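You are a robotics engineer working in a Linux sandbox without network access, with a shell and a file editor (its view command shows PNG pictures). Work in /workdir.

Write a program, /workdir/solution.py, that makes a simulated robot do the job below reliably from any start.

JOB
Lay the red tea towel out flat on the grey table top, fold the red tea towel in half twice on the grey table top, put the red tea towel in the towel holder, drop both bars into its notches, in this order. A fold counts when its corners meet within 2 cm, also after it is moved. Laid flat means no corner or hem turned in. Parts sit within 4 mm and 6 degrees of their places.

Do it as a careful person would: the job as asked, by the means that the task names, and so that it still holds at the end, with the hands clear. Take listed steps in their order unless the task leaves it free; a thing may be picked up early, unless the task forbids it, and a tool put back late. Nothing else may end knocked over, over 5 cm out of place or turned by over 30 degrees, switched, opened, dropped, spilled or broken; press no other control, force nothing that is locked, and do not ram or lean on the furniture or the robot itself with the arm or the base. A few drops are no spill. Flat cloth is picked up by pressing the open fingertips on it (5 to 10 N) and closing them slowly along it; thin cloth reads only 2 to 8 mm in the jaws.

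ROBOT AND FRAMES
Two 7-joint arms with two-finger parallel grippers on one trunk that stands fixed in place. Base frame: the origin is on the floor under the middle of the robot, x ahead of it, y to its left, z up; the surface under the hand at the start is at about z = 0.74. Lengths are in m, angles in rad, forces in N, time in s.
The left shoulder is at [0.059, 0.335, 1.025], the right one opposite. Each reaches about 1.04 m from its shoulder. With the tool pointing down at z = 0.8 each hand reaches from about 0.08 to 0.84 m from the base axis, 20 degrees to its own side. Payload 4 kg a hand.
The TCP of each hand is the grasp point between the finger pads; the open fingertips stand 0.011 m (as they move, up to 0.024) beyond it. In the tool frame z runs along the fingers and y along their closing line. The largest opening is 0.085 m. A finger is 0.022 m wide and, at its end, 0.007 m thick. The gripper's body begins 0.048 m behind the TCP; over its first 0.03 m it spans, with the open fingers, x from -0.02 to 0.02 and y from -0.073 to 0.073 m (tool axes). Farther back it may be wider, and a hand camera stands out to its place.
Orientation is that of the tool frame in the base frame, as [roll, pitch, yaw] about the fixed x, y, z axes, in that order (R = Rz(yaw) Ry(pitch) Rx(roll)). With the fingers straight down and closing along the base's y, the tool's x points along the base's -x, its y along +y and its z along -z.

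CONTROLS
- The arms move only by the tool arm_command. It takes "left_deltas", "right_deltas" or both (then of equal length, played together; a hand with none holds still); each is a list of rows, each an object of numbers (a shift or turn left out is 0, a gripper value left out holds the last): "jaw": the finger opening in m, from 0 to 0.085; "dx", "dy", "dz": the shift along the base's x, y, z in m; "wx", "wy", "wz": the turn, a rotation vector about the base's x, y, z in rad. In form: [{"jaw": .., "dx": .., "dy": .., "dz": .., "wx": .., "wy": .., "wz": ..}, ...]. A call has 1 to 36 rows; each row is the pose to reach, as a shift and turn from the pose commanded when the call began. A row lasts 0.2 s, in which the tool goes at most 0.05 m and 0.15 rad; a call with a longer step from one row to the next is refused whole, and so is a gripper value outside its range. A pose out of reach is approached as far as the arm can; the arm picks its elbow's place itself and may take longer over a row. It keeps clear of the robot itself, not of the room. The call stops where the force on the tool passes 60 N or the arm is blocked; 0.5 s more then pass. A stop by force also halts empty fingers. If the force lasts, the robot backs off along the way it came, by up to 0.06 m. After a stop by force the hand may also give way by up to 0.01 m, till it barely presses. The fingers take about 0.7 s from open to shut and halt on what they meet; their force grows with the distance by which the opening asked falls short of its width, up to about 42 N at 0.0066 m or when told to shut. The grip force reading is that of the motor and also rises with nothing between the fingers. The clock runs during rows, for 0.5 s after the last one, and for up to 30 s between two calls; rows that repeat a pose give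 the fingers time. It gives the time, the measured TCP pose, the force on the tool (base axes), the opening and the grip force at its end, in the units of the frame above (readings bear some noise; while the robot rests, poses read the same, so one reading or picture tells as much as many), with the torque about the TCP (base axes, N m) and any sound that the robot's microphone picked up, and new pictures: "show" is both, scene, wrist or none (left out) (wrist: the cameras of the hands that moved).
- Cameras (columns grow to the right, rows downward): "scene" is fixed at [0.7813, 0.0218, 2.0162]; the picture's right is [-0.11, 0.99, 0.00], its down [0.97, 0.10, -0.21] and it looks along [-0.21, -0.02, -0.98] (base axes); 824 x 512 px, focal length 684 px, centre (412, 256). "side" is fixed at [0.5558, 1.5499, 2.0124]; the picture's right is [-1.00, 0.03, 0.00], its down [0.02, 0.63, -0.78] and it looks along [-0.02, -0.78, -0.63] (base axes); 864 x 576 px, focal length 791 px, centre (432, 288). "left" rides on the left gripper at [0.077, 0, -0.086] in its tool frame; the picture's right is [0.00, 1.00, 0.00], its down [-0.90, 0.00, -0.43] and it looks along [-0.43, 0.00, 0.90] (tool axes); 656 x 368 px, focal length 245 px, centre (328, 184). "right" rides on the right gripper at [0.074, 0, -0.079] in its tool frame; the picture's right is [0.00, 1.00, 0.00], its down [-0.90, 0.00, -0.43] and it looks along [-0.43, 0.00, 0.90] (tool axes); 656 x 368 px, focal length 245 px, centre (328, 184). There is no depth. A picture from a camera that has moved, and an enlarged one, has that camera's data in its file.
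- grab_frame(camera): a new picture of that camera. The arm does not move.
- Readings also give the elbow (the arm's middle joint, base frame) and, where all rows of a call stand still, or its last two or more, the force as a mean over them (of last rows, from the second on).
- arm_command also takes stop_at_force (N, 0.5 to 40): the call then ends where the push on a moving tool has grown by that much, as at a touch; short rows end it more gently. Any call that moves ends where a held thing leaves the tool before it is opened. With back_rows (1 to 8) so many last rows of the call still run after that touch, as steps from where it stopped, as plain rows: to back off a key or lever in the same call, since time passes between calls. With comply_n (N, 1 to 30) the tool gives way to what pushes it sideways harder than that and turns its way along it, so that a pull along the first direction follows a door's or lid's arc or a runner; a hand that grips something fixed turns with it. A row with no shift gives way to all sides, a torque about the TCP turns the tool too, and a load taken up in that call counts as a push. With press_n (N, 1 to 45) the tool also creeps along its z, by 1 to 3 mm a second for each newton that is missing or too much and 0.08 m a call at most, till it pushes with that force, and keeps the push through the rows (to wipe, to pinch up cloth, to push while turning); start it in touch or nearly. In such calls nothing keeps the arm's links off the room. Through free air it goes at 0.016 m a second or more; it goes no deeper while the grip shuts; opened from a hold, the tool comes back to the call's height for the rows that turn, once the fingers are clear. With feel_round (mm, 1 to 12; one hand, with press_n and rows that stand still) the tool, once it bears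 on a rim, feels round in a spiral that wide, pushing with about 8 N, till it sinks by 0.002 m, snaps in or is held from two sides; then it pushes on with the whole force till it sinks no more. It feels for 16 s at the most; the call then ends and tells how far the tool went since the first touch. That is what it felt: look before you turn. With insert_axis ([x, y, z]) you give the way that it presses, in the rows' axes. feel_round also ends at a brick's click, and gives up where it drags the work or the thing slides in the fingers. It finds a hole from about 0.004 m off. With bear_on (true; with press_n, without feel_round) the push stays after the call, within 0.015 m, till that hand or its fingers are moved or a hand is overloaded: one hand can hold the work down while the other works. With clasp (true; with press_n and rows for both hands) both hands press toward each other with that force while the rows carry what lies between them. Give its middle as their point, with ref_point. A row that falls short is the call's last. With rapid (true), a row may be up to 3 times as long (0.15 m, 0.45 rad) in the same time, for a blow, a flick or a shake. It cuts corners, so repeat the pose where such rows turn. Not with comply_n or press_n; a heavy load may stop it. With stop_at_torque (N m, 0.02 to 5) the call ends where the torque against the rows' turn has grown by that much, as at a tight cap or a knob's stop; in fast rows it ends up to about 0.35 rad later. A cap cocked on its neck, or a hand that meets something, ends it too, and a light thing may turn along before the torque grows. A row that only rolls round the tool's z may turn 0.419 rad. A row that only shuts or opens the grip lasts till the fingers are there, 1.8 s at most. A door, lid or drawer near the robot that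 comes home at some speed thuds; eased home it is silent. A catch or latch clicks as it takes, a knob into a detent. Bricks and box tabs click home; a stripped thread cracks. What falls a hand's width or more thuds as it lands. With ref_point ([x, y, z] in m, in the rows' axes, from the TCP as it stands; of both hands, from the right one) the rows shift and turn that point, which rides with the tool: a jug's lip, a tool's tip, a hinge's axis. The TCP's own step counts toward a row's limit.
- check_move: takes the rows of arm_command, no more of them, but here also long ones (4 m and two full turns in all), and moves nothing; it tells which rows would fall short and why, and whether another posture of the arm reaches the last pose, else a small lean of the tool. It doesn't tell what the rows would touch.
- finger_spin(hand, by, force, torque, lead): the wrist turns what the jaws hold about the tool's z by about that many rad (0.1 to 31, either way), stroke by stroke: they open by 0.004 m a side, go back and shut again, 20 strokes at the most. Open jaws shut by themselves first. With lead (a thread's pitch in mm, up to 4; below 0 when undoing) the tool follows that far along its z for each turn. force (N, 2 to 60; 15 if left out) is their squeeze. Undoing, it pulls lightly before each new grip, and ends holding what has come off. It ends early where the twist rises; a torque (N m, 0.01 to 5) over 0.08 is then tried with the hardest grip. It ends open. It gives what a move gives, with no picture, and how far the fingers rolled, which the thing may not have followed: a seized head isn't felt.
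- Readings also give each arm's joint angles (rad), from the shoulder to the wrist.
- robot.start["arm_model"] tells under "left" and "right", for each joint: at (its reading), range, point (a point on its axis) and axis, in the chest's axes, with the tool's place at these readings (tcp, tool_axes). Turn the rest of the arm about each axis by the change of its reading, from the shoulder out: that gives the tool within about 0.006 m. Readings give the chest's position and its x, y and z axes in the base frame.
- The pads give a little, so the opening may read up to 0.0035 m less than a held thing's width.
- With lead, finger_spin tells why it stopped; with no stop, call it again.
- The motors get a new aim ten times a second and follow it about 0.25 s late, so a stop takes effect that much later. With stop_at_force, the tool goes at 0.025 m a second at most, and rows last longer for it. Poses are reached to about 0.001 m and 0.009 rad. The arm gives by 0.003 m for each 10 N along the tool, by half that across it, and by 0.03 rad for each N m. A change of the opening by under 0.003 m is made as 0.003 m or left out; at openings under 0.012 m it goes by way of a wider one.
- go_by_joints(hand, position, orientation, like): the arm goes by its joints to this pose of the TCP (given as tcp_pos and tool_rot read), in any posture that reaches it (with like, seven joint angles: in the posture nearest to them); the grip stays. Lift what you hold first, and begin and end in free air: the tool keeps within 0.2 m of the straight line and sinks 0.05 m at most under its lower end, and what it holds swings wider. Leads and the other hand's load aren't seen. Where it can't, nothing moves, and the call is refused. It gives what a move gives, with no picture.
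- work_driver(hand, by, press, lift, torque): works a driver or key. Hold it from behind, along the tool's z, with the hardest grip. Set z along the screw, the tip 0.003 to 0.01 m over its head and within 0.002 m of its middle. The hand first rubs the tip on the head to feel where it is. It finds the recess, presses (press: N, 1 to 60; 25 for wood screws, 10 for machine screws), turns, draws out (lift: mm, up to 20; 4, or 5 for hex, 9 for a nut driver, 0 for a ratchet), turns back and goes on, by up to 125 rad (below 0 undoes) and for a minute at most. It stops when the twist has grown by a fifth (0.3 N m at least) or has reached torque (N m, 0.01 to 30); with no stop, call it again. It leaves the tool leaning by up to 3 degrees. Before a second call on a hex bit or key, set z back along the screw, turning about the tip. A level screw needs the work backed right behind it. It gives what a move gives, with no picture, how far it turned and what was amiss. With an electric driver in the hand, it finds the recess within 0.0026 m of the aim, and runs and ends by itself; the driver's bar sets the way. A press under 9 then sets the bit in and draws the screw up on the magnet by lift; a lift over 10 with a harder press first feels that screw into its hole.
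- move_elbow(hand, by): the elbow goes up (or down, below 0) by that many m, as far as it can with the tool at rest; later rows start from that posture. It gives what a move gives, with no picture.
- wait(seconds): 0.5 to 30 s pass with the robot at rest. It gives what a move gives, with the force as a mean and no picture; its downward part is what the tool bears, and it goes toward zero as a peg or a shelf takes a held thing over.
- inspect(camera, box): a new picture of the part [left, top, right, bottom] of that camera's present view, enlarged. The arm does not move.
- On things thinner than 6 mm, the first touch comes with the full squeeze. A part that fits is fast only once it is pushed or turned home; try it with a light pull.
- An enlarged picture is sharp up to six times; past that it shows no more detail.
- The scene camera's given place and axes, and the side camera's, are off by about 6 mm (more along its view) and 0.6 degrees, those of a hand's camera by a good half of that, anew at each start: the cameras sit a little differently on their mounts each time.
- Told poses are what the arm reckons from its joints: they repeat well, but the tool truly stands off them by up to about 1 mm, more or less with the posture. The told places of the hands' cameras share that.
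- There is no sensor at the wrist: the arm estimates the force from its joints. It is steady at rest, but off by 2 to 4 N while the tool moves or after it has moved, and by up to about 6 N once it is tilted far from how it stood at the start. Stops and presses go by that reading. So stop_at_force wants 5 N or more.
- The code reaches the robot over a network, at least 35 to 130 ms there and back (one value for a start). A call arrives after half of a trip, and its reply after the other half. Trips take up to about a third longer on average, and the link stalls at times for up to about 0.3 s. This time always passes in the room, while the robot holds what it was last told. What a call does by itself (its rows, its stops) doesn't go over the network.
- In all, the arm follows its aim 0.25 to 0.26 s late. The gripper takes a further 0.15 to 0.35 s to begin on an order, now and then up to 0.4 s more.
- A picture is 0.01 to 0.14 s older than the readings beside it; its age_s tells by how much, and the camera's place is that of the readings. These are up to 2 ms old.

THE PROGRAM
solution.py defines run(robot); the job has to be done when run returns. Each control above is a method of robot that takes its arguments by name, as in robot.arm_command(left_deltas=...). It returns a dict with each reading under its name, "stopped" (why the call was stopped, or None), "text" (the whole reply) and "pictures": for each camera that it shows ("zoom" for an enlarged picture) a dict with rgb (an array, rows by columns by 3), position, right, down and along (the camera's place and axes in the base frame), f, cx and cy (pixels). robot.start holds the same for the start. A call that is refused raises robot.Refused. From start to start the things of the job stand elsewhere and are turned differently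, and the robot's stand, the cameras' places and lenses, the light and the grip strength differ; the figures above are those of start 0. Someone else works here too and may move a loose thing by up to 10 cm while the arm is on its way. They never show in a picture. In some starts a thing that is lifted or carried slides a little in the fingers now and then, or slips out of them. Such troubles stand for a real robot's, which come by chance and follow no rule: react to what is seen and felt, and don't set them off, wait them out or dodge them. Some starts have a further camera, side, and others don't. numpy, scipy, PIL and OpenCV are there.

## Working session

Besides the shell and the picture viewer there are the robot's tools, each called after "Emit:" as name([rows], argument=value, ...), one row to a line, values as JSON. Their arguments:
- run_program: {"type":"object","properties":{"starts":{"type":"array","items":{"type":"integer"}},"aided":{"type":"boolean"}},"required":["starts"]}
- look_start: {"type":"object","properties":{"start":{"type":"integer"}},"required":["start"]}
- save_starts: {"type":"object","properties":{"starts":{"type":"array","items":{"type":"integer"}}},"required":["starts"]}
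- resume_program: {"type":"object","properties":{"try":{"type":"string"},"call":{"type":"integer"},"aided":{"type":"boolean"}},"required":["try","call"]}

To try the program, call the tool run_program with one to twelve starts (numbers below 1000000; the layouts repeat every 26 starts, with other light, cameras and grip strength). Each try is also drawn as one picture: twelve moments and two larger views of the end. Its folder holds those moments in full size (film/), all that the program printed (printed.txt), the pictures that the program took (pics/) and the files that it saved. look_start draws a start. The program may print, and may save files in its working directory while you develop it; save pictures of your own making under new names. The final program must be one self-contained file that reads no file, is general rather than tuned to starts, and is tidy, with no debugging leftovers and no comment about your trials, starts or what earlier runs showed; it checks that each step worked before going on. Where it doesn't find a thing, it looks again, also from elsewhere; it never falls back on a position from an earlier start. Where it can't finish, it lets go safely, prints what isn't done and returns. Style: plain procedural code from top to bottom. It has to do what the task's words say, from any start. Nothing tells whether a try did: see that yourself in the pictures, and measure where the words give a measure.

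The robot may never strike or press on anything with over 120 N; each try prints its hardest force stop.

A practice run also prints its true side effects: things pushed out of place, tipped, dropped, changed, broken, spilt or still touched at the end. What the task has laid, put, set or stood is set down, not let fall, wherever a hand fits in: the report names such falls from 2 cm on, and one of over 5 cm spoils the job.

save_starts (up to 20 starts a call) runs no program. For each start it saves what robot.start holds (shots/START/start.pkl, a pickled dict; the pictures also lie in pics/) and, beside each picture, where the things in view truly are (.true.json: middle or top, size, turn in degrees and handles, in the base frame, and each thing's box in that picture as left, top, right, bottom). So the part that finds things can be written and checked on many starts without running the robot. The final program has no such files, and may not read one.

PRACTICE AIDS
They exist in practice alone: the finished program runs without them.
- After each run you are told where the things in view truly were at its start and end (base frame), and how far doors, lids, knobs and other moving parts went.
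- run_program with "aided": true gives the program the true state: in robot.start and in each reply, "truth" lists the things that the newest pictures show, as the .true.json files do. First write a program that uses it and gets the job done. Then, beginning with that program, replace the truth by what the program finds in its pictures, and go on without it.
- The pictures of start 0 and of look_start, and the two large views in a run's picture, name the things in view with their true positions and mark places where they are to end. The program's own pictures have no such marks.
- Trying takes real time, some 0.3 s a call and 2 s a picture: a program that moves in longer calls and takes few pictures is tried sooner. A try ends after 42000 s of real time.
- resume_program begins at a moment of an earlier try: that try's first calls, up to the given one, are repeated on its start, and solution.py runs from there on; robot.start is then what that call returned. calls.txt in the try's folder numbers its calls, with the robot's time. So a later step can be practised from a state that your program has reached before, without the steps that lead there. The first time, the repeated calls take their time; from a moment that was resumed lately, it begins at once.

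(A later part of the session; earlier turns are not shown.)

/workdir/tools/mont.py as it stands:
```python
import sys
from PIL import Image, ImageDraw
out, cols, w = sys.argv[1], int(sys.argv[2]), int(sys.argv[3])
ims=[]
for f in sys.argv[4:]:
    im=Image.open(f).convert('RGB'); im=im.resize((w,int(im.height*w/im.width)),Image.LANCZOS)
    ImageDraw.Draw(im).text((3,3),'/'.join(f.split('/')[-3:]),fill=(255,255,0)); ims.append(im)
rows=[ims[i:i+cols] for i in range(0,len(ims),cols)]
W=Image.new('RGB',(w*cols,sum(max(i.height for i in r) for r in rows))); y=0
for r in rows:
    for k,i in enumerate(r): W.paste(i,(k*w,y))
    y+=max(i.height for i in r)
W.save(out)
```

```bash
cd /workdir; cat main.py dev.py exp.py solution.py; cat tools/solution_full.py; cat tools/brief.py; cat tools/fake.py | head -80
```

```text
# ---------------------------------------------------------------- the job

def find_holder():
    """Finds the holder roughly in the first pictures, or else in new ones with the hands moved aside."""
    pics = [S["now"]["pictures"][name] for name in ("scene", "right", "left")]
    for y in (0.45, 0.15, None):
        for pic in pics:
            if (pose := rough_holder(pic, *EVERYWHERE)) is not None:
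                return pose
        if y is not None:
            pics = list(look({h: {"tip": at([0.4, SIDE[h] * y], 0.4), "yaw": math.pi} for h in HANDS}).values()) + [grab("scene")]
    raise Trouble("the holder is not found")


def table_edges(pics):
    x, y = S["holder"][:2]
    return np.array([table_edge(pics, (0.12, y + 0.26), (x - 0.1, y + 0.7), 0, 1),
                     table_edge(pics, (x - 0.2, y + 0.55), (x + 0.25, y + 1.0), 1, -1)], float)


def set_zone(near, left, right):
    S["wall"] = left - TABLE[1]
    S["table"] = {"near": near, "front": max(near + 0.035, 0.37), "far": near + TABLE[0], "left": left, "right": right,
                  "middle": max((left + right) / 2, right + LONG / 2 + 0.025)}


def find_zone(scene):
    """Finds the table's near and left edges and the room that holder and bars leave; an edge counts once two looks agree on it."""
    x, y = S["holder"][:2]
    seen = [table_edges([scene])]
    near, left = np.where(np.isnan(seen[0]), (x - 0.3, y + 0.8), seen[0])
    set_zone(near, left, y + HOLDER[1] / 2)
    edges = np.full(2, np.nan)
    for step in (0.1, 0.03, 0.17, 0.0):
        seen.append(table_edges(survey_pictures(S["table"]["front"] + step)))
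        edges = np.where(np.isnan(edges) & (np.abs(seen[-1] - seen[:-1]) < 0.035).any(0), seen[-1], edges)
        log("edges", seen[0], seen[-1])
        if not np.isnan(edges).any():
            break
    else:
        raise Trouble("the table's edges are not found")
    xy = S["holder"][:2] - [0.12, 0.0]
    pic = look({"right": over("right", xy, math.pi, 0.47)})["right"]
    pose = rough_holder(pic, xy - 0.4, xy + 0.4)
    S["holder"] = S["holder"] if pose is None else pose
    ends = [bar[1] + abs(math.sin(bar[2])) * BAR / 2 for bar in rough_bars(pic, xy - 0.4, xy + 0.4)]
    set_zone(*edges, max([p[1] for p in box_corners(S["holder"], HOLDER, 0.0)] + ends))
    log("zone", {k: round(float(v), 3) for k, v in S["table"].items()}, S["holder"], np.array(ends))


def stow_towel():
    """Lays the towel flat, folds it twice and puts it in the holder; whenever a check fails, it begins again."""
    for _ in range(P["attempts"]):
        carried = False
        try:
            flat = lay_flat(); log("FLAT")
            length, breadth = flat["length"] / 2, flat["breadth"] / 2
            first_fold(flat); log("FOLD1")
            strip = measure(survey(), 0.004)
            check_shape(strip, flat["length"] + 0.001, breadth, P["slack1"], "first fold")
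            middle = second_fold(strip); log("FOLD2")
            down = along(see_holder()[0][2] - math.pi / 2)
            stack = see_stack("right", middle, down); st("stack")
            check_shape(stack, length, breadth, P["slack2"], "second fold")
            carried = True
            into_holder(stack); log("IN")
            check_in_holder(length, breadth)
            return
        except Retry as why:
            log("AGAIN:", str(why)[:70])
            if carried:
                let_go(["right"])
                fetch_back()
            recover()
    raise Trouble("the towel does not lie folded in the holder")
import time, pickle, os, re
T0=time.time()
START=int(re.search(r'start(\d+)',os.getcwd()).group(1)) if 'start' in os.getcwd() else -1
def log(*a):
    with open('log.txt','a') as f: print(*[np.round(x,3).tolist() if isinstance(x,np.ndarray) else round(x,4) if isinstance(x,float) else x for x in a],file=f)
def begin(robot):
    S['robot']=robot; note(robot.start); S['arms']=robot.start['arm_model']
    for h in HANDS: read_hand(h)
    S['cams']=dict(robot.start.get('pictures') or {})
def cam(name):
    if name not in S['cams']:
        S['cams'][name]=note(S['robot'].grab_frame(camera=name))['pictures'][name]
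    return S['cams'][name]
def thing(name,key=None):
    return [t for t in S['truth'] if t['name']==name and (key is None or key in t)]
def tc(): return np.array(thing('red tea towel')[0]['own_corners'])
def st(tag):
    n=S['now']; t=thing('red tea towel') if 'truth' in S else None
    log(f"[{tag}] t={n['time_s']} real={time.time()-T0:.0f}", *(f"{h[0]}:{np.round(tip_of(h),3).tolist()} y{math.degrees(S[h]['yaw']):.0f} w={n[h+'_width']} F={n[h+'_contact_force']}" for h in HANDS))
    if t and tag[0]!='_': log('      ',t[0]['own_corners'],t[0]['lies_open'],t[0]['top_z'], {k:v for k,v in t[0].items() if k not in ('name','centre','corners','top_z','own_corners','lies_open','box')} or '')
NS=[0]
def keep(tag,rgb):
    NS[0]+=1; cv2.imwrite(f'v{NS[0]:02d}_{tag}.jpg',np.clip(rgb,0,255).astype(np.uint8)[...,::-1],[cv2.IMWRITE_JPEG_QUALITY,90])
def zoom(name,c,r,tag=None):
    if name=='side' and 'side' not in S['cams']: name='scene'
    pic=cam(name); u=project(pic,c); k=pic['f']*r/((np.array(c)-pic['position'])@pic['along']); h,w=pic['rgb'].shape[:2]
    b=[max(0,u[0]-k*w/h),max(0,u[1]-k),min(w,u[0]+k*w/h),min(h,u[1]+k)]
    try: p=note(S['robot'].inspect(camera=name,box=[int(x) for x in b]))['pictures']['zoom']
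    except Exception as e: log('zoom failed',e); return None
    if tag: keep(tag,p['rgb'])
    return p
def snap(name,tag=None):
    p=note(S['robot'].grab_frame(camera=name))['pictures'][name]
    if tag: keep(tag,p['rgb'])
    return p
def draw(view,tips=(),marks=()):
    im=np.ascontiguousarray(np.clip(view['rgb'],0,255).astype(np.uint8)); im[~view['known']]//=3
    P=lambda p:tuple(int(round(x)) for x in ((np.asarray(p)[:2]-view['low'])/view['cell'])[::-1])
    for p,f in zip(view['outline'][::2],view['free'][::2]): cv2.circle(im,P(p),0,(0,255,0) if f else (255,0,255))
    for t in tips:
        for e in t['edges']: cv2.line(im,P(t['point']),P(t['point']+0.03*e),(0,0,255),1)
        cv2.putText(im,f"{math.degrees(t['angle']):.0f} b{t['blunt']*1000:.0f} w{t['weave']:.1f} {t['runs'][0]*100:.0f}/{t['runs'][1]*100:.0f}",(min(P(t['point'])[0],im.shape[1]-140),P(t['point'])[1]),0,0.45,(0,255,255) if t['clean'] else (255,255,0),1)
    for m in marks: cv2.circle(im,P(m),4,(0,255,255),1)
    return im
def show(tag,view,tips=(),marks=(),pics=None):
    if view is None: log('no view',tag); return
    if 'truth' in S and thing('red tea towel'): marks=list(marks)+list(tc())
    keep(tag,draw(view,tips,marks))
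    if pics: pickle.dump((pics,S.get('truth')),open(f'v{NS[0]:02d}_{tag}.pkl','wb'))
def jaws(h,tag):
    if not P.get('jaws'): return
    p=note(S['robot'].inspect(camera=h,box=[228,150,428,262]))['pictures']['zoom']; keep(tag+h[0],p['rgb'])
P=dict(over=0.0025,tries=9,attempts=1,explicit=int(START in (3,13)),slack1=0.009,slack2=0.012,slack3=0.015,jaws=0)
def jw(h,tag): keep(tag,note(S['robot'].inspect(camera=h,box=[218,126,438,250]))['pictures']['zoom']['rgb'])
def set_table(tb):
    near=tb[0]-0.345; S['wall']=tb[1]-0.499
    S['table']=dict(right=tb[1]-0.134,near=near,far=tb[0]+0.345,left=tb[1]+0.499,middle=tb[1]+0.183,front=max(near+0.035,0.37))
def gaps():
    if 'truth' not in S or not thing('red tea towel'): return ''
    c=tc(); return np.round([norm(c[i]-c[j]) for i,j in ((0,1),(3,2),(0,3),(1,2),(0,2),(1,3))],3)
def truth_of(name):
    return [(t['centre'],t['yaw'],t.get('tilt')) for t in thing(name,'centre')] if 'truth' in S else ''
def dump(tag,pic):
    pickle.dump((pic,S.get('truth')),open(f'v{NS[0]:02d}_{tag}.pkl','wb'))
def restore(robot,folder,jaws=None):
    import ast
    S['robot']=robot; note(robot.start); S['cams']={}; S['arms']=robot.start.get('arm_model') or pickle.load(open('/workdir/shots/13/start.pkl','rb'))['arm_model']
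    for h in HANDS:
        read_hand(h); S[h]['jaw']=0.0 if width(h)<0.012 else None
    lines=open(f'/workdir/runs/{folder}/log.txt').read().split('\n')
    z=[l for l in lines if l.startswith('zone')][0]
    S['table']=ast.literal_eval(z[5:z.index('}')+1]); S['holder']=np.array(ast.literal_eval(z[z.index('}')+2:z.index(']')+1]))
    S['wall']=S['table']['left']-TABLE[1]
    m=[np.array(ast.literal_eval(l[6:l.index(']')+1])) for l in lines if l.startswith('mount')]
    if m: S['mount']=dict(zip(HANDS,m)); S['calibrated']=True
    with open('log.txt','a') as f:
        print(z,file=f)
        for l in lines:
            if l.startswith('mount'): print(l,file=f)
TR=[]
def trace(rows,options):
    n=S['now']; TR.append((rows,{k:v for k,v in options.items()},{k:v for k,v in n.items() if k.endswith(('angles','elbow','tcp_pos','tool_rot')) or k=='time_s'}))
    pickle.dump(TR,open('joints.pkl','wb'))
def watch(hand,course):
    low,high=np.transpose(S['arms'][hand]['range']); room=np.minimum(course-low,high-course).min(0); w=wall_gap(hand,course)
    if room.min()<0.05 or w<0.03: log('   watch',hand,'joint',int(room.argmin())+1,float(room.min()),'wall',float(w))
def on_plane(pic, pixels, z):
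    px = np.asarray(pixels, float)
    ray = pic["along"] + ((px[..., :1] - pic["cx"]) * pic["right"] + (px[..., 1:] - pic["cy"]) * pic["down"]) / pic["f"]
    return pic["position"] + ray * (z - pic["position"][2]) / ray[..., 2:]
def sides(box,length,breadth,what):
    try: c=corners_of(box); w=box['way']
    except Retry: return
    log('SIDES',what,np.array([length,breadth]),'len l/r',np.array([(c[2]-c[0])@w,(c[3]-c[1])@w])-length,'br behind/ahead',np.array([(c[0]-c[1])@across(w),(c[2]-c[3])@across(w)])-breadth,gaps(),tc() if 'truth' in S and thing('red tea towel') else '')
P.update(off=0.0,down=2.2)
def kin():
    if P.get('fake') or 'truth' not in S or not thing('red tea towel'): return
    c=tc(); k=c[np.argsort(-c[:,2])[:2]] if S['left']['tip'][2]>0.8 else c[np.argsort(np.linalg.norm(c-S['left']['tip'],axis=1))[:4]]
    log('   in tool',((k-tip_of('left'))@tool_pose('left')[1]*1000).round().astype(int).tolist())
def sidelook(tag):
    c=tc().mean(0)
    for yaw,d,h,tilt in ((math.pi,0.07,0.035,1.1),):
        pic=look({'left':[{'tip':at(c[:2]+[0,0.12],0.12),'jaw':0.085},{'tip':at(c[:2]+[-0.03,d],h+0.04),'yaw':yaw,'lean':(0,-tilt)}]})['left']
        z=enlarged('left',pic,c+np.array([[-.03,.02,-.02],[.08,-.06,.03],[-.03,-.06,.03],[.08,.02,-.02]])); keep(tag,z['rgb']); dump(tag,z)
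def saved_view(folder):
    import glob
    pics,_=pickle.load(open(sorted(glob.glob(f'/workdir/runs/{folder}/v*_measure.pkl'))[-1],'rb')); return zone_view(pics,0.004)
def snaps(tag,hands=('left',)):
    if P.get('fake') or not P.get('jaws'): return
    for h in hands:
        p=snap(h,tag+h[0]); dump(tag+h[0],p)
def kpair():
    c=tc(); return c[np.argsort(np.linalg.norm(c-S['right']['tip'],axis=1))[:2]]
def krel(tag,guess):
    if P.get('fake') or 'truth' not in S or not thing('red tea towel'): return
    k=kpair(); log(tag,'K-guess',k[0]-guess,k[1]-guess,'lean',S['right']['lean'])
for f in ('core','find','cloth','fold','bars','main','dev','exp'): exec(open(f'/workdir/{f}.py').read())
def run(robot):
    F=f'068_start{START}'; restore(robot,F); P['jaws']=0
    try:
        strip=outline_box(saved_view(F),[0,1.]); length,breadth=.2465,.178
        middle=second_fold(strip); log('FOLD2')
        stack = see_stack("right", middle, strip['way']*-1); st("stack")
        check_shape(stack, length, breadth, 0.03, "second fold"); move({"right":park("right",0.3)}); sidelook("side")
    except (Trouble,Retry) as why: log('TROUBLE',why)
for f in ('core','find','cloth','fold','bars','main','dev','exp'): exec(open(f'/workdir/{f}.py').read())
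def run(robot):
    begin(robot)
    try:
        S['holder']=find_holder(); find_zone(robot.start['pictures']['scene'])
        stow_towel()
        drop_bars(); log('BARS')
    except (Trouble,Retry) as why: log('TROUBLE',why)
    st('end'); log('gaps',gaps(),truth_of('towel holder'),truth_of('dark wooden bar'))
import sys,ast,re,numpy as np
for r in sys.argv[1:]:
    L=open(r+'/log.txt').read().split('\n'); print('==',r); out=[]
    for j,l in enumerate(L):
        if l.startswith('['):
            tag=l[1:l.index(']')]; w='/'.join(str(round(float(x)*1000,1)) if float(x)<.02 else '-' for x in re.findall(r'w=([0-9.]+)',l)); t=re.search(r't=([0-9.]+)',l).group(1)
            if tag in ('survey',): out.append('\n t'+t.split('.')[0])
            elif tag in ('shut','taut','laid','lifted','fold2','hang','end'): out.append(f'{tag}({w})')
        elif l.startswith(('spread','span','hem span','diagonal span')): out.append(l.replace(' ','=').replace('diagonal=span','diag'))
        elif l.startswith(('again','weak','TROUBLE','FLAT','FOLD','IN','BARS','   off')): out.append('<'+l.strip()[:70]+'>')
        elif l.startswith('box'): out.append('box'+' '.join(l.split(']')[1].split()[:5]))
        elif l.startswith('gaps') and (L[j-1].startswith(('FOLD','box')) or 1) and '[' in l: out.append('g'+str([int(x*1000) for x in ast.literal_eval(l[5:l.index(']')+1])]).replace(' ',''))
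    print(*out)
# kinematic dry run (least-change IK) of the fold / carry / look / bar motions for all table places
import pickle,sys
for f in ('core','find','cloth','fold','bars','main','dev','exp'): exec(open(f'/workdir/{f}.py').read())
L=[]
def log(*a): L.append(a)
def st(*a): pass
def gaps(): return ''
def trace(*a): pass
def keep(*a): pass
def jw(*a): pass
def edge_middle(box,way,reach): return box['middle']+way*reach
def dump(*a): pass
def watch(*a): pass
def close_look(aims):
    look({h: {**over(h, t["point"] + 0.02 * t["inward"], yaw, 0.225, 0.24), "jaw": 0.07} for h, (t, yaw) in aims.items()}); return {h:t for h,(t,y) in aims.items()}
class Fake:
    class Refused(Exception): pass
    def __init__(s,start):
        s.q={h:np.array(start[h+'_joint angles'],float) for h in HANDS}; s.t=0; s.stat={}; s.jaw=dict.fromkeys(HANDS,0.085); s.grip=0.004
    def rep(s):
        d={'stopped':None,'text':'','time_s':s.t,'chest position':[0,0,1.025],'pictures':{h:{'position':np.zeros(3),'right':UP,'down':UP,'along':UP,'rgb':0} for h in HANDS}}
        for h in HANDS:
            p,ax,_=arm_at(h,s.q[h]); d.update({h+'_tcp_pos':p[-1],h+'_tool_rot':Rotation.from_matrix(ax).as_euler('xyz'),h+'_width':max(s.grip,s.jaw[h]),h+'_joint angles':s.q[h].tolist()})
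        return d
    def grab_frame(s,camera): return s.rep()
    def tally(s):
        x=s.stat; x['gap']=min(x.get('gap',9),clearance(s.q)); x['wall']=min(x.get('wall',9),wall_gap('right',[s.q['right']]))
        for h in HANDS:
            lo,hi=np.transpose(S['arms'][h]['range']); room=np.minimum(s.q[h]-lo,hi-s.q[h])
            if room.min()<x.get('room',(9,))[0]: x['room']=(room.min(),h[0]+str(room.argmin()+1))
    def go_by_joints(s,hand,position,orientation,like):
        dev=norm(arm_at(hand,(s.q[hand]+like)/2)[0][-1]-position); s.stat['dev']=max(s.stat.get('dev',0),dev*(1 if holds(hand) else 0.3)); s.q[hand]=np.array(like); s.stat['n']=s.stat.get('n',0)+1; s.t+=2; s.tally(); return s.rep()
    def arm_command(s,**k):
        hs=[h for h in HANDS if h+'_deltas' in k]; base={h:arm_at(h,s.q[h]) for h in hs}; prev={h:np.zeros(6) for h in hs}; n=len(k[hs[0]+'_deltas']); assert 1<=n<=36
        for i in range(n):
            for h in hs:
                row=k[h+'_deltas'][i]; v=np.array([row[x] for x in ('dx','dy','dz','wx','wy','wz')]); s.jaw[h]=row.get('jaw',s.jaw[h]); assert 0<=s.jaw[h]<=0.085
                assert norm(v[:3]-prev[h][:3])<=0.05 and norm(turn_vector(turn(v[3:])@turn(prev[h][3:]).T))<=0.15,(v,prev); prev[h]=v
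                for _ in range(3):
                    p,ax,J=arm_at(h,s.q[h]); e=np.r_[base[h][0][-1]+v[:3]-p[-1],turn_vector(turn(v[3:])@base[h][1]@ax.T)]
                    s.q[h]=s.q[h]+J.T@np.linalg.solve(J@J.T+1e-5*np.eye(6),e)
            s.tally()
        s.t+=0.2*n+0.5
        return s.rep()
def stage(name,fn,keep=False):
    r=None
    if not keep: S['robot'].stat={}
    try: r=fn(); err=''
    except Retry as e: err='!!'+str(e)
    x=S['robot'].stat; room=x.get('room',(9,''))
    print(f" {name}:"+(f"g{x['gap']*1000:.0f}" if x.get('gap',9)<0.06 else '')+(f"w{x['wall']*1000:.0f}" if x.get('wall',9)<0.05 else '')+(f"[{room[1]} {room[0]:.2f}]" if room[0]<0.1 else '')+(f"e{x['n']}" if 'n' in x else '')+(f"d{x['dev']*1000:.0f}" if x.get('dev',0)>0.004 else '')+''.join('FLIP' for h in HANDS if abs(S['robot'].q[h][2])>1.4)+err,end='',flush=True); S['robot'].stat={}; return r
LAY={0:(.578,.026),1:(.678,-.424),4:(.578,-.374),5:(.678,.026),6:(.778,.026),7:(.578,-.174),9:(.728,-.324),10:(.728,-.024),13:(.628,-.024),15:(.678,-.074),17:(.578,-.274),11:(.778,-.224),8:(.628,-.224),14:(.778,-.124)}
def setup(i):
    tb=LAY[i]; start=pickle.load(open(f'/workdir/shots/{i}/start.pkl','rb')); S['arms']=start['arm_model']; S['now']=start
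    for h in HANDS: S.pop(h,None)
    S['robot']=Fake(start); note(S['robot'].rep())
    for h in HANDS: read_hand(h)
    set_table(tb); S['holder']=np.array([tb[0]-.06,tb[1]-.3,0,0]); return tb
if __name__=='__main__':
  only=sys.argv[1].split(',') if len(sys.argv)>1 else None
  for kv in sys.argv[2:]: P[kv.split('=')[0]]=float(kv.split('=')[1])
  want=lambda k: only is None or k in only
  for i in LAY:
    tb=setup(i); T=S['table']; print(tb,end='')
    stage('sv',survey_pictures); m=np.array([T['front']+SHORT/2,T['middle']])
    ends=[dict(point=np.array([T['front']+.02,T['middle']+k*.245]),inward=unit([1,-k]),clean=True) for k in (1,-1)]
    if want('flat'):
      _zv,_ft=zone_view,find_tips
      zone_view=lambda *a:None; show=lambda *a,**k:None
      for holder in HANDS:
        def seq():
            global find_tips,zone_view
            move({OTHER[holder]: park(OTHER[holder], T['middle'])})
            take_tip(holder,dict(point=np.array([tb[0]-.1,T['middle']+.05*SIDE[holder]]),inward=along(1.0+i),clean=True))
            y=np.clip(0.0,T['middle']-.15,T['middle']+.15)
            find_tips=lambda v:[dict(point=np.array([T['near']+.07,y]),inward=along(0.2*SIDE[holder]),clean=True)]; zone_view=lambda *a:1
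            take_lowest(holder); zone_view=lambda *a:None
            lay_diagonal(); k=HANDS[i%2]; hand_over(OTHER[k])
            find_tips=lambda v:[dict(point=S[k]['tip'][:2]+[-.26,-SIDE[k]*.39],inward=unit([1,SIDE[k]*.2]),clean=True,angle=1.5,weave=1)]; zone_view=lambda *a:1
            take_peak(OTHER[k]); zone_view=lambda *a:None
```

```bash
cd /workdir; ls runs/068_start0 | head -80; python3 tools/brief.py runs/068_*
```

```text
calib.pkl
calls.txt
film
film.png
joints.pkl
log.txt
pics
printed.txt
solution.py
v01_survey.jpg
v01_survey.pkl
v02_closel.jpg
v02_closel.pkl
v03_strip.jpg
v03_strip.pkl
v04_closer.jpg
v04_closer.pkl
v05_twist.jpg
v05_twist.pkl
v06_peak.jpg
v06_peak.pkl
v07_closer.jpg
v07_closer.pkl
v08_survey.jpg
v08_survey.pkl
v09_survey.jpg
v09_survey.pkl
v10_closel.jpg
v10_closel.pkl
v11_closer.jpg
v11_closer.pkl
v12_survey.jpg
v12_survey.pkl
v13_closel.jpg
v13_closel.pkl
v14_closer.jpg
v14_closer.pkl
v15_survey.jpg
v15_survey.pkl
v16_measure.jpg
v16_measure.pkl
v17_survey.jpg
v17_survey.pkl
v18_measure.jpg
v18_measure.pkl
v19_fold.jpg
v19_fold.pkl
v20_level.jpg
v20_level.pkl
v21_levelr.jpg
v22_holder.jpg
v22_holder.pkl
v23_stack.jpg
v23_stack.pkl
v24_carry.jpg
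v25_stack.jpg
v25_stack.pkl
v26_holder.jpg
v26_holder.pkl
v27_bar.jpg
v27_bar.pkl
v28_holder.jpg
v28_holder.pkl
v29_holder.jpg
v29_holder.pkl
v30_bar.jpg
v30_bar.pkl
v31_holder.jpg
v31_holder.pkl
v32_holder.jpg
v32_holder.pkl
v33_holder.jpg
v33_holder.pkl
v34_holder.jpg
v34_holder.pkl
v35_holder.jpg
v35_holder.pkl
v36_holder.jpg
v36_holder.pkl
v37_holder.jpg
== runs/068_start0

 t13 spread=0.2042 shut(2.6/-) hang(2.6/-) shut(2.6/2.3) <off left 0.0027 stopped in row 20 (left hand): the force on the tool c> <off right 0.0028 stopped in row 20 (left hand): the force on the tool > diag=0.5882 taut(2.6/2.3) laid(2.6/2.3) shut(2.6/2.0) <off left 0.0291 stopped in row 8 (right hand): the force on the tool c> <off right 0.0291 stopped in row 8 (right hand): the force on the tool > hem=span=0.4348 taut(2.6/2.0) laid(2.6/2.0) 
 t97 spread=0.8784 
 t117 spread=0.8838 shut(2.3/2.3) laid(2.3/2.3) 
 t145 spread=1.0187 shut(5.3/2.3) laid(2.3/2.3) 
 t171 spread=1.0272 box89.6 0.4929 0.3578 0.0056 0.0052 g[341,348,487,489,602,593] box89.6 0.4919 0.3575 0.0059 0.0056 <FLAT> shut(2.6/2.6) hang(2.6/2.6) laid(2.6/2.6) <FOLD1> 
 t204 box90.0 0.496 0.1789 0.0064 0.0071 g[19,2,498,487,499,486] box89.9 0.495 0.1768 0.0071 0.0085 shut(-/2.6) <FOLD2> g[21,2,24,4,23,4] box-88.9 0.2488 0.1768 0.0028 0.0039 shut(-/5.6) g[25,1,29,4,28,4] g[29,2,33,2,31,4] <IN> g[29,2,33,2,31,4] box-92.3 0.2453 0.179 0.0066 0.0048 <off right 0.0225 stopped in row 4 (right hand): the force on the tool > <off right 0.0218 stopped in row 4 (right hand): the force on the tool > <off right 0.0222 stopped in row 4 (right hand): the force on the tool > <off right 0.0221 stopped in row 3 (right hand): the force on the tool > <off right 0.0221 stopped in row 4 (right hand): the force on the tool > <off right 0.0219 stopped in row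 4 (right hand): the force on the tool > <off right 0.0219 stopped in row 4 (right hand): the force on the tool > <off right 0.0219 stopped in row 4 (right hand): the force on the tool > <again: no loose bar is seen> <again: no loose bar is seen> <again: no loose bar is seen> <again: no loose bar is seen> <again: no loose bar is seen> <again: no loose bar is seen> <TROUBLE the bars are not both in their notches> end(-/-) g[29,2,33,2,31,4]
== runs/068_start10

 t15 spread=0.2172 shut(-/2.2) hang(-/2.2) shut(1.5/2.2) <weak> shut(2.2/2.2) <off left 0.0026 stopped in row 21 (right hand): the force on the tool > <off right 0.0023 stopped in row 21 (right hand): the force on the tool> diag=0.5883 taut(3.3/3.3) laid(3.0/3.0) shut(1.9/2.2) <off left 0.0239 stopped in row 10 (right hand): the force on the tool > <off right 0.0253 stopped in row 10 (right hand): the force on the tool> hem=span=0.4438 taut(1.9/3.0) laid(1.9/2.2) 
 t110 spread=0.9235 
 t136 spread=0.9062 shut(2.2/0.0) <weak> 
 t149 spread=0.8895 shut(3.0/2.2) laid(3.0/2.2) 
 t175 spread=1.0129 shut(2.2/0.0) <weak> 
 t188 spread=1.0091 shut(2.2/2.2) laid(2.2/2.2) 
 t212 spread=0.9413 box91.3 0.4953 0.3251 0.005 0.0066 g[311,301,497,477,584,566] box91.5 0.4934 0.3241 0.0052 0.009 shut(2.2/2.2) laid(2.2/2.2) 
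 t239 spread=1.0247 box88.3 0.4942 0.357 0.0112 0.005 g[343,341,485,487,607,581] box88.4 0.4919 0.3562 0.0089 0.005 shut(3.0/2.2) laid(3.0/2.2) 
 t267 spread=1.0317 box89.8 0.4976 0.3567 0.0084 0.0042 g[353,333,495,480,596,596] box89.9 0.496 0.356 0.0087 0.0038 <FLAT> shut(3.3/2.2) hang(3.0/2.2) laid(3.0/2.2) <FOLD1> 
 t300 box90.0 0.4999 0.1797 0.0059 0.0061 g[11,7,495,491,500,486] box90.0 0.497 0.178 0.0055 0.0065 shut(-/4.4) <FOLD2> g[9,11,8,25,19,16] box-91.6 0.2479 0.1797 0.0059 0.0052 shut(-/6.3) g[9,15,9,25,21,17] g[5,17,8,25,21,13] <IN> g[5,17,8,26,22,13] box-88.1 0.2468 0.1822 0.0057 0.0043 <BARS> end(-/-) g[5,17,8,26,22,13]
== runs/068_start3

 t15 spread=0.1755 shut(-/7.6) hang(-/3.2) shut(1.9/3.2) <off left 0.0674 stopped in row 9 (right hand): the force on the tool c> <off right 0.0678 stopped in row 9 (right hand): the force on the tool > diag=0.4578 taut(1.9/3.2) laid(1.9/2.9) hang(1.9/-) shut(1.9/2.4) diag=0.5919 taut(1.9/2.4) laid(1.9/2.4) shut(1.6/2.4) <weak> shut(2.4/2.4) <off left 0.0279 stopped in row 9 (right hand): the force on the tool c> <off right 0.0277 stopped in row 9 (right hand): the force on the tool > hem=span=0.4374 taut(2.4/2.4) laid(2.4/2.4) 
 t160 spread=0.8828 
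 t184 spread=0.8762 shut(-/2.4) hang(-/2.4) shut(2.4/2.4) <off left 0.0062 stopped in row 21 (right hand): the force on the tool > <off right 0.0063 stopped in row 21 (right hand): the force on the tool> diag=0.5806 taut(2.4/2.4) laid(2.4/2.4) shut(2.4/1.9) <off left 0.0277 stopped in row 9 (right hand): the force on the tool c> <off right 0.027 stopped in row 9 (right hand): the force on the tool c> hem=span=0.4383 taut(2.4/1.9) laid(2.4/1.9) 
 t273 spread=0.8629 shut(2.4/2.4) laid(2.4/2.4) 
 t297 spread=1.0248 shut(6.7/2.4) <off left 0.0035 stopped in row 4 (left hand): the held thing left the > <off right 0.0025 stopped in row 4 (left hand): the held thing left the> <again: the left hand is empty> 
 t323 spread=0.2264 shut(-/2.9) hang(-/2.9) shut(2.4/2.9) <off left 0.0433 stopped in row 15 (left hand): the force on the tool c> <off right 0.0413 stopped in row 15 (left hand): the force on the tool > diag=0.5084 taut(2.4/2.9) laid(2.4/2.9) shut(2.9/2.9) hem=span=0.489 taut(4.0/2.9) laid(3.6/2.9) 
 t416 spread=0.6543 shut(-/1.9) hang(-/1.9) shut(1.9/1.9) diag=0.591 taut(1.9/1.9) laid(1.9/1.9) shut(1.9/2.4) <off left 0.0331 stopped in row 8 (left hand): the force on the tool ch> <off right 0.0323 stopped in row 8 (left hand): the force on the tool c> hem=span=0.4277 taut(1.9/2.9) laid(1.9/2.4) 
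 t507 spread=0.9955 shut(2.4/2.4) laid(2.4/2.4) 
 t533 spread=1.0197 shut(2.4/6.5) laid(2.4/2.4) <TROUBLE the towel does not lie flat> end(-/-) g[340,332,485,478,596,578]
== runs/068_start4

 t15 spread=0.2116 shut(-/1.7) hang(-/1.7) shut(7.3/1.7) <off left 0.0078 stopped in row 3 (left hand): the held thing left the > <weak> shut(2.8/1.7) diag=0.5924 taut(2.8/1.7) laid(2.8/1.7) hang(-/1.7) shut(2.0/1.7) diag=0.5918 taut(1.7/1.7) laid(1.7/1.7) hang(1.7/-) shut(1.7/1.7) <off left 0.0067 stopped in row 21 (left hand): the force on the tool c> <off right 0.0066 stopped in row 21 (left hand): the force on the tool > diag=0.5798 taut(1.7/1.7) laid(1.7/1.7) shut(1.7/2.8) <off left 0.0232 stopped in row 10 (right hand): the force on the tool > <off right 0.0221 stopped in row 10 (right hand): the force on the tool> hem=span=0.4477 taut(1.7/2.5) laid(1.7/2.5) 
 t225 spread=0.8943 
 t247 spread=0.8787 shut(2.5/2.5) laid(2.5/2.5) 
 t274 spread=1.0207 shut(2.5/2.8) laid(2.5/2.5) 
 t301 spread=1.024 box90.2 0.4931 0.3579 0.0096 0.0045 g[335,330,476,493,594,581] box90.2 0.4907 0.3571 0.0098 0.0052 shut(2.5/2.8) laid(2.5/2.8) 
 t332 spread=1.0255 box91.5 0.4934 0.3573 0.008 0.0061 g[338,346,492,481,602,587] box91.5 0.4912 0.3566 0.0088 0.0062 <FLAT> shut(2.5/3.9) hang(2.5/2.5) laid(2.5/2.5) <FOLD1> 
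 t363 box89.7 0.4965 0.1797 0.008 0.0051 g[4,6,492,497,498,491] box89.7 0.4939 0.1785 0.008 0.006 shut(-/6.4) <off right 0.0041 stopped in row 4 (right hand): the held thing left th> <weak> shut(-/5.3) <FOLD2> g[4,151,145,15,11,142] box-89.2 0.2382 0.1813 0.0094 0.007 shut(-/6.7) <off right 0.0258 stopped in row 3 (right hand): the held thing left th> <TROUBLE the towel does not lie folded in the holder> end(-/-) g[5,149,145,14,10,141]
== runs/068_start6

 t11 spread=0.2182 shut(2.1/-) hang(1.6/-) shut(1.6/2.1) diag=0.5925 taut(1.6/2.9) laid(1.6/2.3) shut(2.3/2.1) <off left 0.0183 stopped in row 11 (left hand): the force on the tool c> <off right 0.0181 stopped in row 11 (left hand): the force on the tool > hem=span=0.4566 taut(2.3/2.1) laid(2.3/2.1) 
 t103 spread=0.8856 
 t121 spread=0.8846 shut(2.3/2.3) laid(2.3/2.3) 
 t145 spread=0.9461 shut(6.5/2.3) <off left 0.0035 stopped in row 4 (left hand): the held thing left the > <off right 0.0064 stopped in row 4 (left hand): the held thing left the> <weak> 
 t160 spread=0.9246 shut(6.8/2.9) laid(1.6/2.9) 
 t187 spread=0.8849 shut(2.3/5.7) laid(2.3/2.1) 
 t213 spread=1.0202 box91.9 0.4934 0.3555 0.0067 0.0058 g[339,341,484,481,599,582] box92.0 0.4912 0.3548 0.0052 0.0064 <FLAT> shut(2.3/4.4) <off right 0.0086  []> hang(2.3/2.3) laid(2.3/2.3) <FOLD1> 
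 t241 box89.8 0.498 0.1794 0.0065 0.0054 g[10,15,482,497,495,484] box90.0 0.495 0.177 0.0063 0.0079 shut(-/4.4) <FOLD2> g[173,15,175,25,177,33] box-91.2 0.2409 0.1779 0.0126 0.0098 shut(-/3.9) <off right 0.0086  []> g[174,15,176,24,178,32] g[172,14,172,21,173,27] <IN> g[172,14,172,21,173,26] box-88.7 0.241 0.1744 0.0042 0.012 <off right 0.0213 stopped in row 6 (right hand): the force on the tool > <off right 0.0214 stopped in row 4 (right hand): the force on the tool > <off right 0.0215 stopped in row 4 (right hand): the force on the tool > <off right 0.0215 stopped in row 4 (right hand): the force on the tool > <off right 0.0213 stopped in row 3 (right hand): the force on the tool > <off right 0.0213 stopped in row 4 (right hand): the force on the tool > <off right 0.0214 stopped in row 4 (right hand): the force on the tool > <off right 0.0211 stopped in row 4 (right hand): the force on the tool > <again: no loose bar is seen> <again: no loose bar is seen> <again: no loose bar is seen> <again: a bar is out of reach> <again: no loose bar is seen> <again: a bar is out of reach> <TROUBLE the bars are not both in their notches> end(-/-) g[172,14,172,21,173,26]
== runs/068_start9

 t15 spread=0.1814 shut(-/2.5) hang(-/2.5) shut(2.5/2.5) <off left 0.0192 stopped in row 19 (right hand): the force on the tool > <off right 0.0204 stopped in row 19 (right hand): the force on the tool> diag=0.5534 taut(2.5/2.5) laid(2.5/2.5) shut(2.5/2.2) <off left 0.0288 stopped in row 9 (left hand): the force on the tool ch> <off right 0.0287 stopped in row 9 (left hand): the force on the tool c> hem=span=0.4355 taut(2.5/2.2) laid(2.5/2.2) 
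 t98 spread=0.8616 
 t115 spread=0.8573 shut(2.9/5.0) laid(2.9/2.5) 
 t139 spread=1.0347 shut(4.7/2.5) laid(2.2/2.5) 
 t163 spread=1.027 box91.7 0.4944 0.3566 0.008 0.007 g[336,342,496,477,602,584] box91.8 0.4925 0.3562 0.009 0.007 <FLAT> shut(2.5/4.3) hang(2.5/2.5) laid(2.5/2.5) <FOLD1> 
 t190 box90.0 0.4996 0.1799 0.0075 0.0066 g[5,3,494,494,497,491] box90.1 0.4969 0.1791 0.0086 0.0067 shut(-/5.8) <FOLD2> g[5,5,10,15,13,13] box-89.4 0.2483 0.1818 0.007 0.0037 shut(-/4.7) g[5,6,10,16,14,14] g[4,7,11,18,16,14] <IN> g[4,7,11,18,16,14] box-92.0 0.2466 0.1798 0.0052 0.0032 <off right 0.0214 stopped in row 5 (right hand): the force on the tool > <off right 0.0215 stopped in row 4 (right hand): the force on the tool > <off right 0.0212 stopped in row 4 (right hand): the force on the tool > <off right 0.0213 stopped in row 4 (right hand): the force on the tool > <off right 0.0213 stopped in row 4 (right hand): the force on the tool > <off right 0.0214 stopped in row 4 (right hand): the force on the tool > <off right 0.0213 stopped in row 4 (right hand): the force on the tool > <off right 0.0251 stopped in row 3 (right hand): the force on the tool > <off right 0.0045 stopped in row 8 (right hand): the force on the tool > <BARS> end(-/-) g[4,7,11,18,16,14]
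```

```bash
cd /workdir; grep -n -E "seated|^bar|shift|plan|holder" runs/068_start0/log.txt | cut -c1-260 | head -40; python3 tools/mont.py /tmp/m.jpg 2 800 runs/068_start0/v28_holder.jpg runs/068_start0/v31_holder.jpg $(ls runs/068_start6/v*_holder.jpg | sed -n 3p) $(ls runs/068_start9/v*_holder.jpg | tail -1)
```

```text
99:shift [0.001, -0.013] [0.372, 0.42] depth 0.0285
105:holder [0.52, -0.274, 0.0, 0.0] [0.5181, -0.2728, 0.0014, -0.0029] ('holder', 112, 112, 1e-05) [([0.518, -0.274, 0.77], -90.0, 0)]
126:SIDES towel in the holder [0.246, 0.179] len l/r [-0.001, 0.004] br behind/ahead [0.006, -0.007] [0.029, 0.002, 0.033, 0.002, 0.031, 0.004] [[0.444, -0.164, 0.773], [0.448, -0.145, 0.752], [0.447, -0.143, 0.751], [0.448, -0.142, 0.749]]
127:holder [0.52, -0.275, 0.0, 0.0] [0.5182, -0.2725, 0.0015, -0.0028] ('holder', 112, 112, 1e-05) [([0.518, -0.274, 0.77], -90.0, 0)]
128:seated [] taken []
129:bars at (-0.2, 0.0) [[0.34, -0.275, 1.571, 0.0], [0.284, -0.263, 1.466, 0.0]]
130:bar [0.284, -0.263, 1.466, 0.0] [0.282, -0.2626, 1.4795, -0.0023] ('bar', 43, 44, 8e-05) [([0.284, -0.263, 0.751], -5.0, 0), ([0.341, -0.274, 0.751], -180.0, 0)]
131:plan 4.6211 3.1431 0.0 0.3
132:holder still? None [([0.518, -0.343, 0.84], -90.0, 0), ([0.341, -0.274, 0.751], -180.0, 0)]
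133:holder [0.52, -0.275, 0.0, 0.0] [0.5184, -0.2726, 0.0017, -0.0034] ('holder', 89, 112, 2e-05) [([0.518, -0.274, 0.77], -90.0, 0)]
134:shift 0.0 high 0.0008
135:holder [0.52, -0.275, 0.0, 0.0] [0.518, -0.2725, 0.0018, -0.0032] ('holder', 112, 112, 1e-05) [([0.518, -0.274, 0.77], -90.0, 0)]
136:seated? [-0.0026, 0.0039, -0.0034, 0.019] ('bar', 33, 44, 0.0001)
137:seated [] taken []
138:bars at (-0.2, 0.0) [[0.34, -0.274, 1.571, 0.0]]
139:bar [0.344, -0.27, 1.571, 0.02] [0.3402, -0.2731, 1.5711, -0.0025] ('bar', 44, 44, 3e-05) [([0.518, -0.343, 0.793], -90.0, 0), ([0.341, -0.274, 0.751], -180.0, 0)]
140:plan 4.7126 3.1434 0.0 0.0
141:holder still? None [([0.518, -0.343, 0.793], -90.0, 0), ([0.518, -0.343, 0.841], 90.0, 0)]
142:holder [0.52, -0.274, 0.0, 0.0] [0.518, -0.2727, 0.0021, -0.0031] ('holder', 92, 112, 2e-05) [([0.518, -0.274, 0.77], -90.0, 0)]
144:shift 0.0 high 0.0225
146:shift 0.003 high 0.0218
148:shift -0.003 high 0.0222
150:shift 0.006 high 0.0221
152:shift -0.006 high 0.0221
154:shift 0.01 high 0.0219
156:shift -0.01 high 0.0219
158:shift 0.0 high 0.0219
159:holder [0.52, -0.275, 0.0, 0.0] [0.5183, -0.2728, 0.0015, -0.0032] ('holder', 112, 112, 1e-05) [([0.518, -0.274, 0.77], -90.0, 0)]
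160:seated? [-0.0014, -0.0003, -0.0057, 0.0184] ('bar', 38, 44, 0.00023)
161:seated [] taken [-1]
162:bars at (-0.2, 0.0) []
163:bars at (0.0, 0.0) [[0.516, -0.343, -0.035, 0.055]]
164:bars at None [[0.61, -0.28, 1.571, 0.0]]
165:bars at (-0.1, 0.25) []
166:bars at (0.2, 0.0) []
168:holder [0.52, -0.275, 0.0, 0.0] [0.5182, -0.2723, 0.002, -0.003] ('holder', 112, 112, 0.0) [([0.518, -0.274, 0.77], -90.0, 0)]
169:seated? [-0.0015, -0.0, -0.0047, 0.0192] ('bar', 38, 44, 0.00025)
170:seated [] taken [-1]
171:bars at (-0.2, 0.0) []
172:bars at (0.0, 0.0) [[0.516, -0.342, 0.035, 0.055]]
```

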